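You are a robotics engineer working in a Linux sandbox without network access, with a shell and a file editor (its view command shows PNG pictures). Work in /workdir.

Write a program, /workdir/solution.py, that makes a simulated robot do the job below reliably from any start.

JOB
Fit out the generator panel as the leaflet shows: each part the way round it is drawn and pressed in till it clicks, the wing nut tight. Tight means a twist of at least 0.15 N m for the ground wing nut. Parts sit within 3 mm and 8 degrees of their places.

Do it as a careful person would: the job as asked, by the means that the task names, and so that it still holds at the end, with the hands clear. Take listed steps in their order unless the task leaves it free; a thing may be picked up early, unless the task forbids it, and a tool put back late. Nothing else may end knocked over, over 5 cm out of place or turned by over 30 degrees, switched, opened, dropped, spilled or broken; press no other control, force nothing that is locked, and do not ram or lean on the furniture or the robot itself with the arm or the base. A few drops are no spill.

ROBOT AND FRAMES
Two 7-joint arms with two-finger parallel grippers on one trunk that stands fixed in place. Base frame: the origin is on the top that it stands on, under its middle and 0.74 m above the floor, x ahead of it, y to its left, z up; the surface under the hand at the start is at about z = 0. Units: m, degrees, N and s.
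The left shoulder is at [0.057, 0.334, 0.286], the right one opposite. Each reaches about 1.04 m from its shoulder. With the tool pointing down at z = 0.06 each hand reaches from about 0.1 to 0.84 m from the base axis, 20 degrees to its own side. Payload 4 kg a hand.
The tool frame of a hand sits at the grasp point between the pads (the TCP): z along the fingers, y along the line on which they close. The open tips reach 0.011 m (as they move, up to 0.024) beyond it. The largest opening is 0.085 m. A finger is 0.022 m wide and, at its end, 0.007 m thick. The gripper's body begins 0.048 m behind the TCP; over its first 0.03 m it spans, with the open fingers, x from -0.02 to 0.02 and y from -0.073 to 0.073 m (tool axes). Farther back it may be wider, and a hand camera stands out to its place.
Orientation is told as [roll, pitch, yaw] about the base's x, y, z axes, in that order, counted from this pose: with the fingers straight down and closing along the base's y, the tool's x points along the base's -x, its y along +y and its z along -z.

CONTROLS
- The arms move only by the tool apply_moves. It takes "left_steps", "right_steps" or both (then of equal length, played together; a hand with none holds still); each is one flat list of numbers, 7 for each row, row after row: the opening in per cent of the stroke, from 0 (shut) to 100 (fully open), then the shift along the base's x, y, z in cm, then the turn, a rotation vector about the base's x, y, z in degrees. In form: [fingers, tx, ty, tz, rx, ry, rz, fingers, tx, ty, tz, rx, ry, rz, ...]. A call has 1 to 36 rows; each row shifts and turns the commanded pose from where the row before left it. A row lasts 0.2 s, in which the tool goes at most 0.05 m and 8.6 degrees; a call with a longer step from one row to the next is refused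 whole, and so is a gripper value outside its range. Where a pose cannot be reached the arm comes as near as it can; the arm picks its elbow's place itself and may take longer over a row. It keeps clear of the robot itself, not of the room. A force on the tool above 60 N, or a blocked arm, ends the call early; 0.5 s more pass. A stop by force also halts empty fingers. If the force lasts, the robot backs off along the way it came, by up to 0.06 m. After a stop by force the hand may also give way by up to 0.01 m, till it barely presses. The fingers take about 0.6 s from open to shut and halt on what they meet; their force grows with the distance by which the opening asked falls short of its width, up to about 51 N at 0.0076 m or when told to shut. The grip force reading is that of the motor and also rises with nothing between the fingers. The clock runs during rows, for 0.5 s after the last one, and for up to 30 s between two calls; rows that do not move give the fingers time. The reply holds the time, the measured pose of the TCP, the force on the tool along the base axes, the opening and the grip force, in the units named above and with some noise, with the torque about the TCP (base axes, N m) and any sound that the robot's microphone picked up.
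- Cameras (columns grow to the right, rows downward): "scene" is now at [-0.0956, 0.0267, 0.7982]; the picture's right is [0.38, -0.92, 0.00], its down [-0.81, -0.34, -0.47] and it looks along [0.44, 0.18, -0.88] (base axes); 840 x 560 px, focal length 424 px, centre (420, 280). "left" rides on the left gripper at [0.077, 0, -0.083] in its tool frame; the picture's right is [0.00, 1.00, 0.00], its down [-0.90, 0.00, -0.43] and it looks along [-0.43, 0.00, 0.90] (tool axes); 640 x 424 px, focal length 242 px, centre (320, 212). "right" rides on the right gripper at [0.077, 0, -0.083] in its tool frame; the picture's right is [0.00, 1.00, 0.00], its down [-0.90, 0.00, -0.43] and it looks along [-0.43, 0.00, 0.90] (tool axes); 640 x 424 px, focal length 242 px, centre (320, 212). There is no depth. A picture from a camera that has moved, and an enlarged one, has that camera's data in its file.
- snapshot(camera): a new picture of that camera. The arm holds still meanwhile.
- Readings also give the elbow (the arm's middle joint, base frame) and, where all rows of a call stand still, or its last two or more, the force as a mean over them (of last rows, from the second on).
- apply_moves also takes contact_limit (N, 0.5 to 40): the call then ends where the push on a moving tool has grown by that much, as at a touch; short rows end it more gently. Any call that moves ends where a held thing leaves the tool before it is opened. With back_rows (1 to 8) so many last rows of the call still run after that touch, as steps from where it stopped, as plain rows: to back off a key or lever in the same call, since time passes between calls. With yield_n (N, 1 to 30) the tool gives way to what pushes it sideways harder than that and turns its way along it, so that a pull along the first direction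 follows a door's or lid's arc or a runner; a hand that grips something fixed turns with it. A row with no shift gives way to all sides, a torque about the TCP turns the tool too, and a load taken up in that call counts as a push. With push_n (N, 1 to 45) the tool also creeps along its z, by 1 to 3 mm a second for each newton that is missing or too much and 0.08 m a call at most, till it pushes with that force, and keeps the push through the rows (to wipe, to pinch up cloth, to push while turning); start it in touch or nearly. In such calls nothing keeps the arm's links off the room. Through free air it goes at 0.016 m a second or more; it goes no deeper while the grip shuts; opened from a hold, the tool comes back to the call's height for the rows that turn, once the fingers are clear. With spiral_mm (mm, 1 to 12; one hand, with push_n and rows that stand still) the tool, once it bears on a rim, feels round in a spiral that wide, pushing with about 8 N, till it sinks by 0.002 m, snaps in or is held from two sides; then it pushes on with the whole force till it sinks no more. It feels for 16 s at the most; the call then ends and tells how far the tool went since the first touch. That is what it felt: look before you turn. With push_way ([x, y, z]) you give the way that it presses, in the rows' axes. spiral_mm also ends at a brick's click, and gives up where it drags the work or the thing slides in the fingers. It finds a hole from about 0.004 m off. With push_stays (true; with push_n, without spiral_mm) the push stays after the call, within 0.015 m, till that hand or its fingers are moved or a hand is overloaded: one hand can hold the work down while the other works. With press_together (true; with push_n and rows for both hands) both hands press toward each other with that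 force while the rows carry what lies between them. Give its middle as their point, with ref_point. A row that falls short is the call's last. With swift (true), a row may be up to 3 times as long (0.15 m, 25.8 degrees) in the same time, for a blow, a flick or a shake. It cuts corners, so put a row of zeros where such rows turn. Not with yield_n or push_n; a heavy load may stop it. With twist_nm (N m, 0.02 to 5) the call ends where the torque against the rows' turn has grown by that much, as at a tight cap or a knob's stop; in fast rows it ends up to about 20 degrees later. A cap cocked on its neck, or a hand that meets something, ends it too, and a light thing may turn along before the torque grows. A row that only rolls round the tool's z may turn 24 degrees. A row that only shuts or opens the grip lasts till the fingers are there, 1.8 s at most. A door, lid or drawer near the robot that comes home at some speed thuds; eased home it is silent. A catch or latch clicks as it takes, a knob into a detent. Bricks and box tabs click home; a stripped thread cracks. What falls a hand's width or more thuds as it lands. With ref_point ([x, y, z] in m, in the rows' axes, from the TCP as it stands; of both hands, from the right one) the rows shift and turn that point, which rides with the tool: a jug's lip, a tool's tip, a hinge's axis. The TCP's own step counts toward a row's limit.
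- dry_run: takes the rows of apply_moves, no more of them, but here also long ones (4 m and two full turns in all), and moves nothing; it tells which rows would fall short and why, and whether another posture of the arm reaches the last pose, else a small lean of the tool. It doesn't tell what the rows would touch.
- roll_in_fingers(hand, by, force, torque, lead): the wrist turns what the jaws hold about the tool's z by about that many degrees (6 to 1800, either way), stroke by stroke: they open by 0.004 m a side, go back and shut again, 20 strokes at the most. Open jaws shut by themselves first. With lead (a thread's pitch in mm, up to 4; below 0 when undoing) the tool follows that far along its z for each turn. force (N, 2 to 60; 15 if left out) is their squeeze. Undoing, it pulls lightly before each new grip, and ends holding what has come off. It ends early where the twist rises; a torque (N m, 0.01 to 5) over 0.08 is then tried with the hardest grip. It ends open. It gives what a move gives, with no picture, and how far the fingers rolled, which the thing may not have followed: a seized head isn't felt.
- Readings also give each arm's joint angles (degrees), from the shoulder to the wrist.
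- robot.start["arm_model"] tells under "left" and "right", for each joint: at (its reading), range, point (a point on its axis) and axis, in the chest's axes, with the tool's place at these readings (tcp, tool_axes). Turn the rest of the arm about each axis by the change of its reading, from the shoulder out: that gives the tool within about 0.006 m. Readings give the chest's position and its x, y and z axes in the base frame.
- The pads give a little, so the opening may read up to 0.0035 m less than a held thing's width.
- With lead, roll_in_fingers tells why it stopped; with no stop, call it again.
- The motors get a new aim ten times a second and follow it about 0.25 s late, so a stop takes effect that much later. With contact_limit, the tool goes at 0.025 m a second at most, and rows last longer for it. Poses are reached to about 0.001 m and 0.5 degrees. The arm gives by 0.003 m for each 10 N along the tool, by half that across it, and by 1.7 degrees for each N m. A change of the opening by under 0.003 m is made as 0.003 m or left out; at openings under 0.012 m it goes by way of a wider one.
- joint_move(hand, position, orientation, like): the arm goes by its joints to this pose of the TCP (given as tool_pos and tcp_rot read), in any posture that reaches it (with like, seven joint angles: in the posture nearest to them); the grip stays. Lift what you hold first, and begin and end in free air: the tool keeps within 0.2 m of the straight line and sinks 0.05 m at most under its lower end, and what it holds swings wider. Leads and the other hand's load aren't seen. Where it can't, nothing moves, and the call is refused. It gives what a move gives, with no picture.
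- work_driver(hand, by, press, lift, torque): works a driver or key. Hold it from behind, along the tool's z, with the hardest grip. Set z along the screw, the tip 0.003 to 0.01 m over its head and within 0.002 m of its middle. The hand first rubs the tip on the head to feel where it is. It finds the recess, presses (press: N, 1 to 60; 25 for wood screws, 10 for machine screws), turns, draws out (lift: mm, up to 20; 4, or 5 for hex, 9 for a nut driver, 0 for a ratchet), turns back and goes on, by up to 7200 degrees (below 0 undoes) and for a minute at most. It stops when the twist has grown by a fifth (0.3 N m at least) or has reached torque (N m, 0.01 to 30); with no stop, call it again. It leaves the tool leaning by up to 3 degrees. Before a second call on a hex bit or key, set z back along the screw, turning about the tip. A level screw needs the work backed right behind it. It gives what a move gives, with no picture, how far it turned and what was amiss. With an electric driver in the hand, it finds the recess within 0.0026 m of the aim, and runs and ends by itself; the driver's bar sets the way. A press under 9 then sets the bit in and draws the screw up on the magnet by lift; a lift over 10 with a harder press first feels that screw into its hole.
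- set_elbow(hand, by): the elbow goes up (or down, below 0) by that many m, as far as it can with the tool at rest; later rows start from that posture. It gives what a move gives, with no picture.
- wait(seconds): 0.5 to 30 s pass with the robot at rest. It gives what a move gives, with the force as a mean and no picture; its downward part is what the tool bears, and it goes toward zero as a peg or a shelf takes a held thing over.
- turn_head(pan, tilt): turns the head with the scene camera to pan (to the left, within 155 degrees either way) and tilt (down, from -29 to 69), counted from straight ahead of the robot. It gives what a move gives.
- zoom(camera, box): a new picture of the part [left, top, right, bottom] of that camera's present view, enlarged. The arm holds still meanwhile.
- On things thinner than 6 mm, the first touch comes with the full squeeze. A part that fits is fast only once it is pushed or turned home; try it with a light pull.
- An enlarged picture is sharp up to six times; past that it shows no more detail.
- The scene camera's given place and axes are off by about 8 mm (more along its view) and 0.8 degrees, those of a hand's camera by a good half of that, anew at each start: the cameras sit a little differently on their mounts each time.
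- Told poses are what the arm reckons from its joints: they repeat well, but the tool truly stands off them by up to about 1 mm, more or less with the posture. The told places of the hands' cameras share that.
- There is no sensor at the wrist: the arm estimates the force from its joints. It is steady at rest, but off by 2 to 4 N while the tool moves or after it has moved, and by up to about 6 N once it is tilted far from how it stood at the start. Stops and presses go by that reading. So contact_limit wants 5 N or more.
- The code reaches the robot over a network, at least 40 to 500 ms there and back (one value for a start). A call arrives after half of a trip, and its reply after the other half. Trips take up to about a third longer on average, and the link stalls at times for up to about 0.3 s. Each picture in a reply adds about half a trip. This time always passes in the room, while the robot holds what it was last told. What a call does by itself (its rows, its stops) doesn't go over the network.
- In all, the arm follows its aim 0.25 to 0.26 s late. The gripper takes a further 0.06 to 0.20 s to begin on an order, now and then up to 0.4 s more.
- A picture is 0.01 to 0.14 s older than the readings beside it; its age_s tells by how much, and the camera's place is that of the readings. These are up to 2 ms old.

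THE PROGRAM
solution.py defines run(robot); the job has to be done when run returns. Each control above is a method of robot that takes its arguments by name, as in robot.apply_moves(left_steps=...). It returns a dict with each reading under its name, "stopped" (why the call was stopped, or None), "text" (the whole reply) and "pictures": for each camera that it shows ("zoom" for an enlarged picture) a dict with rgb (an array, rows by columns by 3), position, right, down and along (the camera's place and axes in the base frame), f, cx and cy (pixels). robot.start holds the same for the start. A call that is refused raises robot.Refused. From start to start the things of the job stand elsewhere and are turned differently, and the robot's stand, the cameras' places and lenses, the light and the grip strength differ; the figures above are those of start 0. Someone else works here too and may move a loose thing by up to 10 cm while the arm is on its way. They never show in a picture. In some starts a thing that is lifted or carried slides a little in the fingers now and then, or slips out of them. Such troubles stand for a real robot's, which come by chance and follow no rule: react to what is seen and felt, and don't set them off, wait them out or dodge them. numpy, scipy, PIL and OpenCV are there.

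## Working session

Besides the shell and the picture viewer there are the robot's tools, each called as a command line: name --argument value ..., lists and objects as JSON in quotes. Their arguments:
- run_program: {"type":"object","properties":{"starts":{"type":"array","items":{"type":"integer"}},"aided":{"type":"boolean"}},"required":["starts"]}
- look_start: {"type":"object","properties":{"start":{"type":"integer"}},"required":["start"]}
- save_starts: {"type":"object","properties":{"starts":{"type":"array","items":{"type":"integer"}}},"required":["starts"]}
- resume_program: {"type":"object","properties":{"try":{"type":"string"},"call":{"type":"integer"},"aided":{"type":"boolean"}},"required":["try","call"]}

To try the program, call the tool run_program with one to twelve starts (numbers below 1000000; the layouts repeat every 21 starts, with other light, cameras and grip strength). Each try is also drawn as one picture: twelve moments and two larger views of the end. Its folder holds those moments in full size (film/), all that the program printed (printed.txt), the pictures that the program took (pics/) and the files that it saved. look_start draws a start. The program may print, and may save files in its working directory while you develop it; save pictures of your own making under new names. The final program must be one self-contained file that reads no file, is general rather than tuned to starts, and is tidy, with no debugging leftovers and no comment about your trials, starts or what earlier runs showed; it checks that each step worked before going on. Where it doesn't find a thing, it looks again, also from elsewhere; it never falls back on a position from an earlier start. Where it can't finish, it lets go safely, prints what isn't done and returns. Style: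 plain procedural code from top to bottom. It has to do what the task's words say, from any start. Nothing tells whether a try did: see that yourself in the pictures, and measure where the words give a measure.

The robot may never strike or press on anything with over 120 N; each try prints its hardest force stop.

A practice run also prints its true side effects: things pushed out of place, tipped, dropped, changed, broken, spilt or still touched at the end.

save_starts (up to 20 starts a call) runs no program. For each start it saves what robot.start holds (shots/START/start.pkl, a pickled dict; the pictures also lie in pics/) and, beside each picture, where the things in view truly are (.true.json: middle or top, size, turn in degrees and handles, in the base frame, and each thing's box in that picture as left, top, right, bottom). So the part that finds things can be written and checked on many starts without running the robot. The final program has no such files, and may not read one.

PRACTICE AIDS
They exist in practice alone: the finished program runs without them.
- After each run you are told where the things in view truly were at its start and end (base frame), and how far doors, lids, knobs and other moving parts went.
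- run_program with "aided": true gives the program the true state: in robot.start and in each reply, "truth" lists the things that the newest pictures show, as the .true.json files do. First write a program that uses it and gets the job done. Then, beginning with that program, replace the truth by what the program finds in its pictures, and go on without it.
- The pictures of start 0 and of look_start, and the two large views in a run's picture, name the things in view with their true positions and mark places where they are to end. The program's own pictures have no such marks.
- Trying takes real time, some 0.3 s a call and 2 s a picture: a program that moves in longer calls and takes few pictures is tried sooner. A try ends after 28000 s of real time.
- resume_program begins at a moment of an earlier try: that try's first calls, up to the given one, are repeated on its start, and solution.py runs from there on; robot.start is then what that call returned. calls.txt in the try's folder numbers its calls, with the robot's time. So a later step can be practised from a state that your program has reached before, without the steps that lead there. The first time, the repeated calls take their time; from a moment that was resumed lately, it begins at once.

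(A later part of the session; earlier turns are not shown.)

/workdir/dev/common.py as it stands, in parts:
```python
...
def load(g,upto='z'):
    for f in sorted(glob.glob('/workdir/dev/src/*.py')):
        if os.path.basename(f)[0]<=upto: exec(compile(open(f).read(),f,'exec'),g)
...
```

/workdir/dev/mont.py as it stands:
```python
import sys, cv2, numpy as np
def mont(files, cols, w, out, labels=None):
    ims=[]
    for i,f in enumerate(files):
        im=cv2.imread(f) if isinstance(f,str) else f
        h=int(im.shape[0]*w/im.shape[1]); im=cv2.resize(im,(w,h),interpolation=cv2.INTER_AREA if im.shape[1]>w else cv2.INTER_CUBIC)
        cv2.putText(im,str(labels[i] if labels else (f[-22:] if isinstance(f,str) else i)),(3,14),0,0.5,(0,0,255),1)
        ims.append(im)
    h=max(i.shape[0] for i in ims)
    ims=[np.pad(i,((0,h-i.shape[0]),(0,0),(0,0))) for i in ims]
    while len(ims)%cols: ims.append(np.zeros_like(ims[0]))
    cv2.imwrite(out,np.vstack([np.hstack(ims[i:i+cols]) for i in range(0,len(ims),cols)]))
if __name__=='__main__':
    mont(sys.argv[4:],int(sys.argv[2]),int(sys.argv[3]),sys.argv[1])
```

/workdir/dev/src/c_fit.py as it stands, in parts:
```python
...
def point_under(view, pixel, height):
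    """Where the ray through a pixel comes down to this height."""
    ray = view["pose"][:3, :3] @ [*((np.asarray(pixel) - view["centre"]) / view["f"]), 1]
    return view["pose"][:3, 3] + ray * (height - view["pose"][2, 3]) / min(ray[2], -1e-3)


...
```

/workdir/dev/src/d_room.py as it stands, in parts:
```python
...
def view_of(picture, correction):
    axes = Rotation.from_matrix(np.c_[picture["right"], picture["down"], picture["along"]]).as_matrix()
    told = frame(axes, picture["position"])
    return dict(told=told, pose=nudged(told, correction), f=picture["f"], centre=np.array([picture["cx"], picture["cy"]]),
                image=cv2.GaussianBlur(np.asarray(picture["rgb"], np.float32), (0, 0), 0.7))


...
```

View /workdir/tmp/b.png

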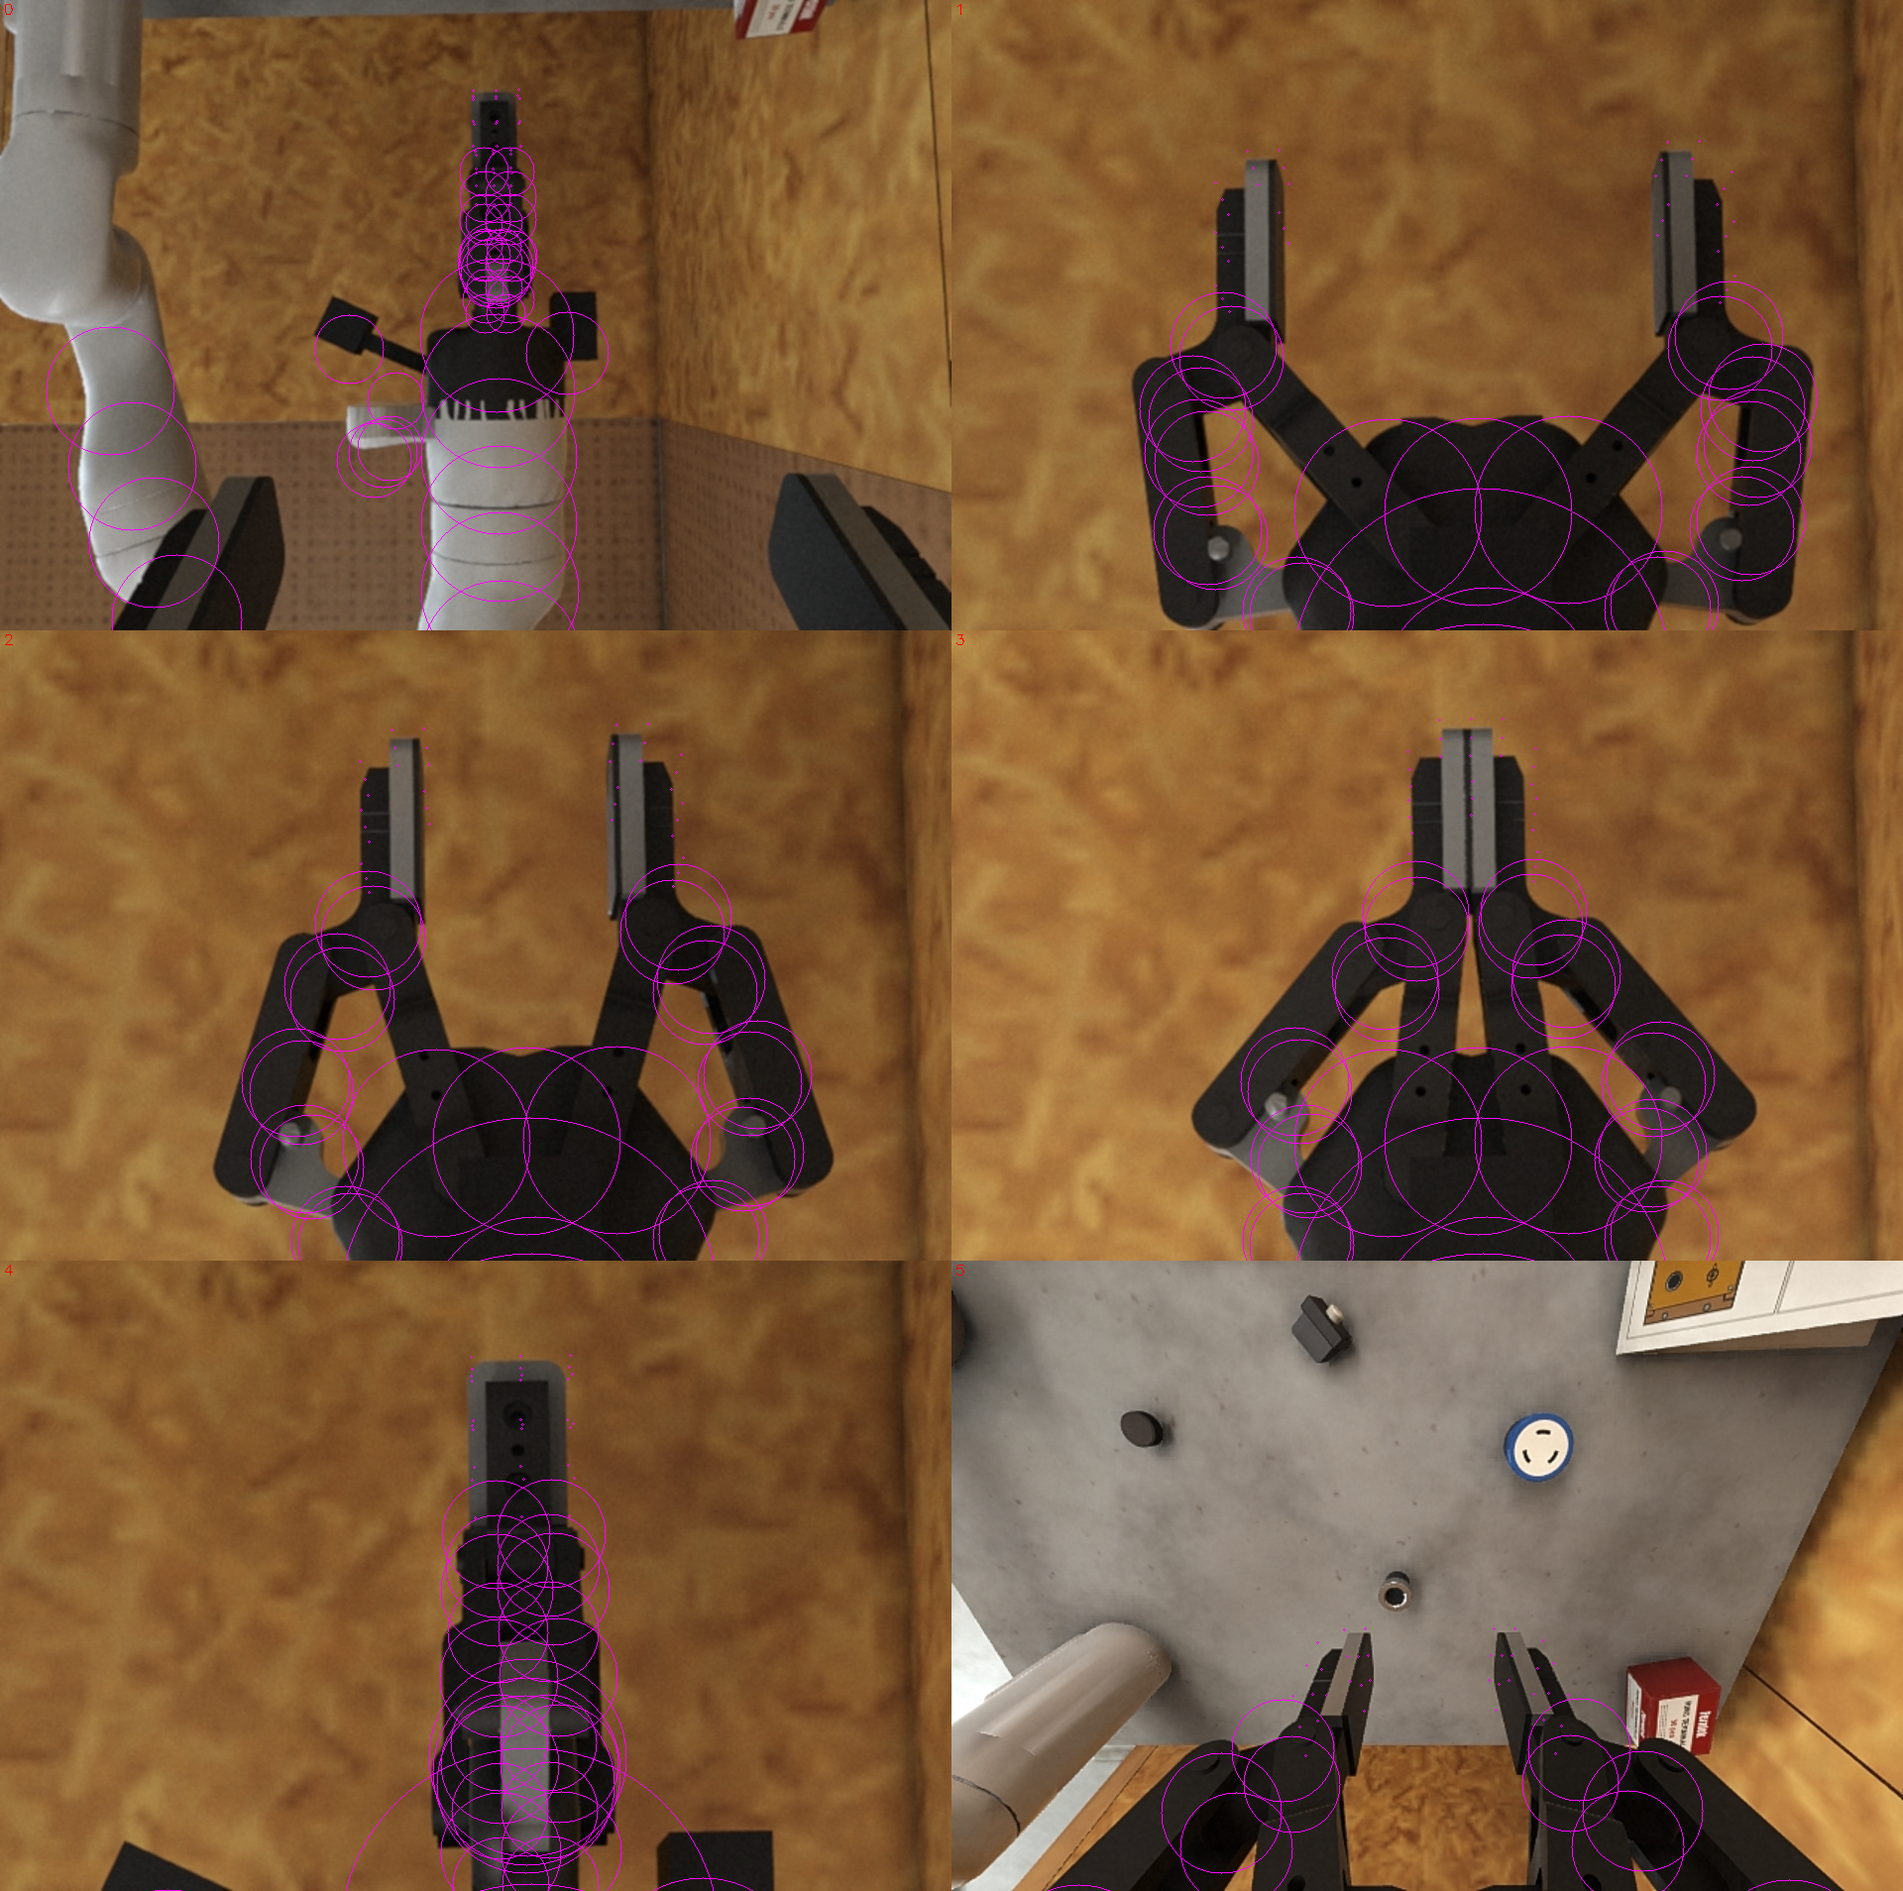

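```bash
cd /workdir; cat dev/exp5.py | cut -c1-220; cut -c1-260 runs/011_start0/printed.txt | head -48; python3 - <<'EOF'
import sys;sys.path.insert(0,'/workdir/dev')
from common import *
load(globals(),'e')
v=view_of(pickle.load(open('shots/0/start.pkl','rb'))['pictures']['scene'],np.zeros(6))
print(point_under(v,(765,375),-.74),point_under(v,(820,398),-.74),point_under(v,(762,330),0),point_under(v,(150,385),0),point_under(v,(100,215),0))
EOF
```

```text
def run(robot):
    upd(robot.start)
    h='left';GRIP[h]=0
    z=0.0845
    for k in range(9):
        line(robot,h,grip=55,hold=1)
        yaw=S[h+'_tcp_rot'][2]
        rel(robot,h,[[55,0,0,0,0,0,22.5]]*8)
        line(robot,h,pan(.154,.036,z));line(robot,h,pan(.154,.036,z))
        show(h,line(robot,h,grip=0,hold=1),'shut')
        r=rel(robot,h,[[0,0,0,-0.0078,0,0,-22.5]]*8,twist_nm=0.3);show(h,r,'turn')
        z-=0.000625
        if r['stopped']: break
    zoomat(robot,h,pose(h)[0]-[0,0,0.025],0.02,'nut')
    for k in range(8):
        r=rel(robot,h,[[0,0,0,0,0,0,-2]]*1+[[0]*7]*2);show(h,r,'more')
        print([S[h+'_wrist_torque'][2] for _ in range(4) if upd(robot.wait(seconds=0.5))])
        if S[h+'_wrist_torque'][2]>0.6: break
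    zoomat(robot,h,pose(h)[0]-[0,0,0.025],0.02,'nut')
    line(robot,h,grip=55,hold=1);line(robot,h,pose(h)[0]+[0,0,0.05])
    # square outlet at 0.22,0.541 yaw -132
    for name,c,yaw,H,hx,hy,g in (('sq',(0.22,0.541),-132,0.033,-.155,-.036,65),('green',(0.368,0.572),0,0.025,.042,.036,45),('hour',(0.323,0.628),-46,0.031,-.02,.036,50)):
        R=toolR(yaw);z=H-0.007+tip(g*0.00085-0.015)
        jmove(robot,h,np.array([*c,0.13]),R);line(robot,h,[*c,z+0.03],R,grip=g);line(robot,h,[*c,z],R)
        show(h,line(robot,h,grip=0,hold=2),'grip')
        line(robot,h,[*c,0.13],R)
        R=toolR(-90.1)
        jmove(robot,h,pan(hx,hy,0.13),R);line(robot,h,pan(hx,hy,z+0.05),R);line(robot,h,pan(hx,hy,z+0.05),R)
        zoomat(robot,h,pose(h)[0]-[0,0,0.035],0.035,name)
        show(h,line(robot,h,pan(hx,hy,z),step=0.002,contact_limit=6),'down')
        for k in range(14):
            r=rel(robot,h,[[0,0,0,-0.1,0,0,0]]+[[0]*7]*2);show(h,r,'push')
            if S[h+'_contact_force'][2]>38: break
        zoomat(robot,h,pose(h)[0]-[0,0,0.035],0.035,name)
        rel(robot,h,[[0,0,0,0.8,0,0,0]]);show(h,line(robot,h,grip=g,hold=2),'open')
        line(robot,h,pan(hx,hy,0.13))
        zoomat(robot,h,pan(hx,hy,0.05),0.035,name)
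shut t 127.9 p [153.9362  36.6687  85.    ] [0.0, 0.0, -154.8] F [0.8, -0.9, -1.2] T [-0.26, -0.03, -0.11] gap 0.0168 51.5 None {}
turn t 131.0 p [153.7378  35.7684  84.    ] [-0.3, 0.1, 24.6] F [-4.4, -0.6, -1.0] T [-0.08, -0.1, 0.09] gap 0.0168 50.9 None {}
shut t 138.2 p [154.6378  35.7699  83.8   ] [-0.2, -0.2, -155.0] F [-0.4, 0.6, -1.7] T [-0.11, -0.08, 0.1] gap 0.0168 51.0 None {}
turn t 140.9 p [153.3362  36.6677  83.3   ] [-0.3, -0.1, 25.1] F [0.6, 4.1, -0.9] T [-0.13, -0.02, 0.1] gap 0.0168 51.1 None {}
shut t 147.8 p [154.6373  36.0699  82.9   ] [-0.3, 0.0, -155.0] F [2.1, -0.5, -1.3] T [-0.11, -0.02, -0.1] gap 0.0168 51.3 None {}
turn t 152.0 p [153.4366  36.4679  82.4   ] [-0.5, -0.2, 25.0] F [2.3, 2.0, -2.2] T [0.05, 0.03, 0.02] gap 0.0168 51.0 None {}
shut t 159.1 p [154.4378  35.7696  83.1   ] [-0.2, -0.1, -155.0] F [1.2, -2.6, -1.5] T [0.06, -0.12, 0.12] gap 0.0168 50.7 None {}
turn t 161.7 p [153.4366  36.4679  82.2   ] [-0.5, 0.0, 24.9] F [-1.7, 1.5, -1.3] T [-0.17, -0.29, 0.13] gap 0.0168 50.8 None {}
shut t 168.5 p [154.7387  35.2701  82.    ] [-0.1, -0.1, -155.2] F [0.5, 0.7, -2.1] T [-0.13, -0.05, 0.14] gap 0.0168 50.3 None {}
turn t 171.2 p [153.0361  36.7672  81.1   ] [-0.5, -0.5, 24.8] F [-0.5, 3.6, -2.2] T [0.07, -0.28, 0.02] gap 0.0168 51.4 None {}
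shut t 178.2 p [153.9359  36.8687  81.4   ] [-0.1, 0.0, -155.0] F [0.5, -0.5, -1.5] T [-0.1, -0.12, -0.07] gap 0.0168 51.2 None {}
turn t 181.9 p [153.738   35.6684  80.8   ] [-0.4, 0.2, 24.5] F [-3.1, -1.7, -0.9] T [0.29, 0.02, 0.02] gap 0.0168 50.6 None {}
shut t 189.4 p [154.6387  35.2699  80.9   ] [-0.2, -0.1, -155.0] F [0.7, -1.1, -1.9] T [-0.02, -0.07, 0.1] gap 0.0168 50.8 None {}
turn t 192.0 p [153.0357  36.9672  80.2   ] [-0.6, -0.2, 24.6] F [1.7, 3.8, -1.2] T [-0.09, -0.26, 0.08] gap 0.0168 50.5 None {}
shut t 199.1 p [154.9382  35.5705  79.5   ] [-0.3, 0.0, -155.1] F [1.4, -0.3, -2.2] T [-0.05, 0.17, 0.06] gap 0.0168 50.7 None {}
turn t 201.7 p [153.2361  36.7675  78.8   ] [-0.5, -0.3, 25.1] F [-0.6, 3.5, 0.1] T [-0.17, -0.1, 0.03] gap 0.0168 50.7 None {}
shut t 208.8 p [154.1368  36.3691  78.8   ] [-0.1, -0.2, -155.0] F [-0.3, 0.0, -2.1] T [0.0, -0.08, -0.06] gap 0.0168 50.8 None {}
turn t 212.2 p [153.6371  36.1682  78.5   ] [-0.1, 0.2, 67.6] F [0.6, 0.3, -1.7] T [0.0, 0.16, -0.31] gap 0.0157 50.5 stopped in row 8 (left hand): the torque grew by the amount asked; the commanded pose is now the measured one {}
more t 213.5 p [153.5371  36.168   78.5   ] [-0.2, 0.1, 66.7] F [0.2, 1.1, -0.4] T [0.08, 0.11, 0.0] gap 0.0157 50.6 None {}
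[0.07, -0.01, -0.01, -0.02]
more t 219.0 p [153.5371  36.168   78.5   ] [-0.2, 0.0, 64.9] F [-0.5, 0.9, -1.4] T [0.08, -0.18, 0.14] gap 0.0157 50.6 None {}
[0.17, -0.1, 0.13, 0.07]
more t 224.4 p [153.5371  36.168   78.5   ] [-0.2, 0.0, 63.0] F [-0.9, 0.8, -1.2] T [-0.07, -0.09, 0.13] gap 0.0157 50.7 None {}
[0.08, 0.01, 0.09, 0.08]
more t 229.9 p [153.2368  36.3675  78.5   ] [-0.2, 0.0, 61.3] F [-0.8, 1.0, -1.6] T [-0.11, -0.23, 0.29] gap 0.0157 51.0 None {}
[0.23, 0.07, 0.23, 0.04]
more t 235.4 p [153.2368  36.3675  78.5   ] [-0.1, 0.0, 59.3] F [-0.4, 0.3, -1.8] T [0.0, -0.1, 0.26] gap 0.0161 50.3 None {}
[0.15, 0.18, 0.08, 0.22]
more t 240.8 p [153.2368  36.3675  78.5   ] [-0.3, 0.2, 57.1] F [-0.7, 0.9, -1.6] T [0.08, -0.24, 0.29] gap 0.0161 50.7 None {}
[0.34, 0.22, 0.21, 0.12]
more t 246.3 p [153.2368  36.3675  78.5   ] [-0.2, 0.3, 55.3] F [-1.3, 0.1, -0.5] T [0.13, -0.12, 0.55] gap 0.0161 50.9 None {}
[0.24, 0.27, 0.39, 0.32]
more t 251.8 p [153.2368  36.3675  78.5   ] [-0.3, 0.0, 53.3] F [-1.6, 0.7, 0.6] T [0.16, -0.19, 0.61] gap 0.0161 50.8 None {}
[0.44, 0.27, 0.32, 0.47]
jm left dt 4.8 err [ 0.  -0.3  0.6] dq [ 4.  0.  5. -1. -2.  0.  2.] None
grip t 266.6 p [-291.869   -75.3095   49.3   ] [-0.2, -0.1, -131.9] F [-0.3, 0.7, -1.9] T [0.02, -0.05, 0.16] gap 0.0399 51.0 None {}
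jm left dt 4.6 err [-0.2706  0.1374  0.2   ] dq [ 3.  1.  4. -1. -0. -0.  2.] None
down t 276.9 p [-155.8378  -35.772    83.7   ] [0.0, 0.3, -89.9] F [0.2, 1.9, -4.1] T [0.17, -0.02, 0.15] gap 0.0399 50.5 stopped in row 10 (left hand): the force on the tool changed by as much as was asked; the commanded pose now lies on the row's line, as fa
push t 278.1 p [-156.0369  -36.2724   82.9   ] [0.0, 0.2, -89.8] F [0.3, 0.5, -3.1] T [0.18, 0.08, 0.28] gap 0.0399 50.9 None {}
push t 279.2 p [-155.7382  -35.5719   81.8   ] [0.0, 0.4, -89.9] F [-0.6, 3.1, -1.9] T [0.13, 0.08, 0.18] gap 0.0399 50.7 None {}
push t 280.4 p [-156.038   -35.6724   81.    ] [-0.2, 0.0, -90.0] F [-1.8, 1.7, -2.1] T [0.12, -0.22, 0.16] gap 0.0399 51.1 None {}
push t 281.6 p [-156.1375  -35.9726   80.    ] [-0.3, 0.1, -90.0] F [-2.3, 3.5, -2.4] T [0.11, -0.31, 0.05] gap 0.0399 50.5 None {}
push t 282.8 p [-156.138   -35.6726   79.6   ] [-0.3, 0.2, -90.0] F [-2.5, 5.1, -0.6] T [0.05, -0.36, 0.02] gap 0.0399 50.7 None {}
push t 283.9 p [-156.4375  -35.9731   78.    ] [-0.3, 0.0, -90.0] F [-1.1, 2.1, -2.5] T [0.1, -0.24, 0.12] gap 0.0399 50.8 None {}
push t 285.1 p [-156.1373  -36.0726   77.2   ] [-0.3, 0.1, -90.0] F [-2.2, 4.3, -1.0] T [0.05, -0.22, 0.06] gap 0.0399 51.0 None {}
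push t 286.3 p [-156.138   -35.6726   76.4   ] [-0.3, 0.2, -90.0] F [-1.4, 4.6, 0.0] T [0.05, -0.19, 0.09] gap 0.0399 50.5 None {}
push t 287.4 p [-156.238   -35.6727   75.4   ] [-0.3, 0.0, -90.0] F [-0.8, 2.8, -1.0] T [0.01, -0.11, 0.11] gap 0.0399 50.6 None {}
push t 288.6 p [-156.438   -35.6731   74.6   ] [-0.3, 0.2, -90.1] F [-1.6, 5.0, 0.2] T [0.01, -0.14, 0.13] gap 0.0399 51.1 None {}
[ 0.7906 -0.9803 -0.74  ] [ 0.7765 -1.1646 -0.74  ] [ 0.4603 -0.4879  0.    ] [-0.101   0.5764  0.    ] [0.1756 0.9477 0.    ]
```

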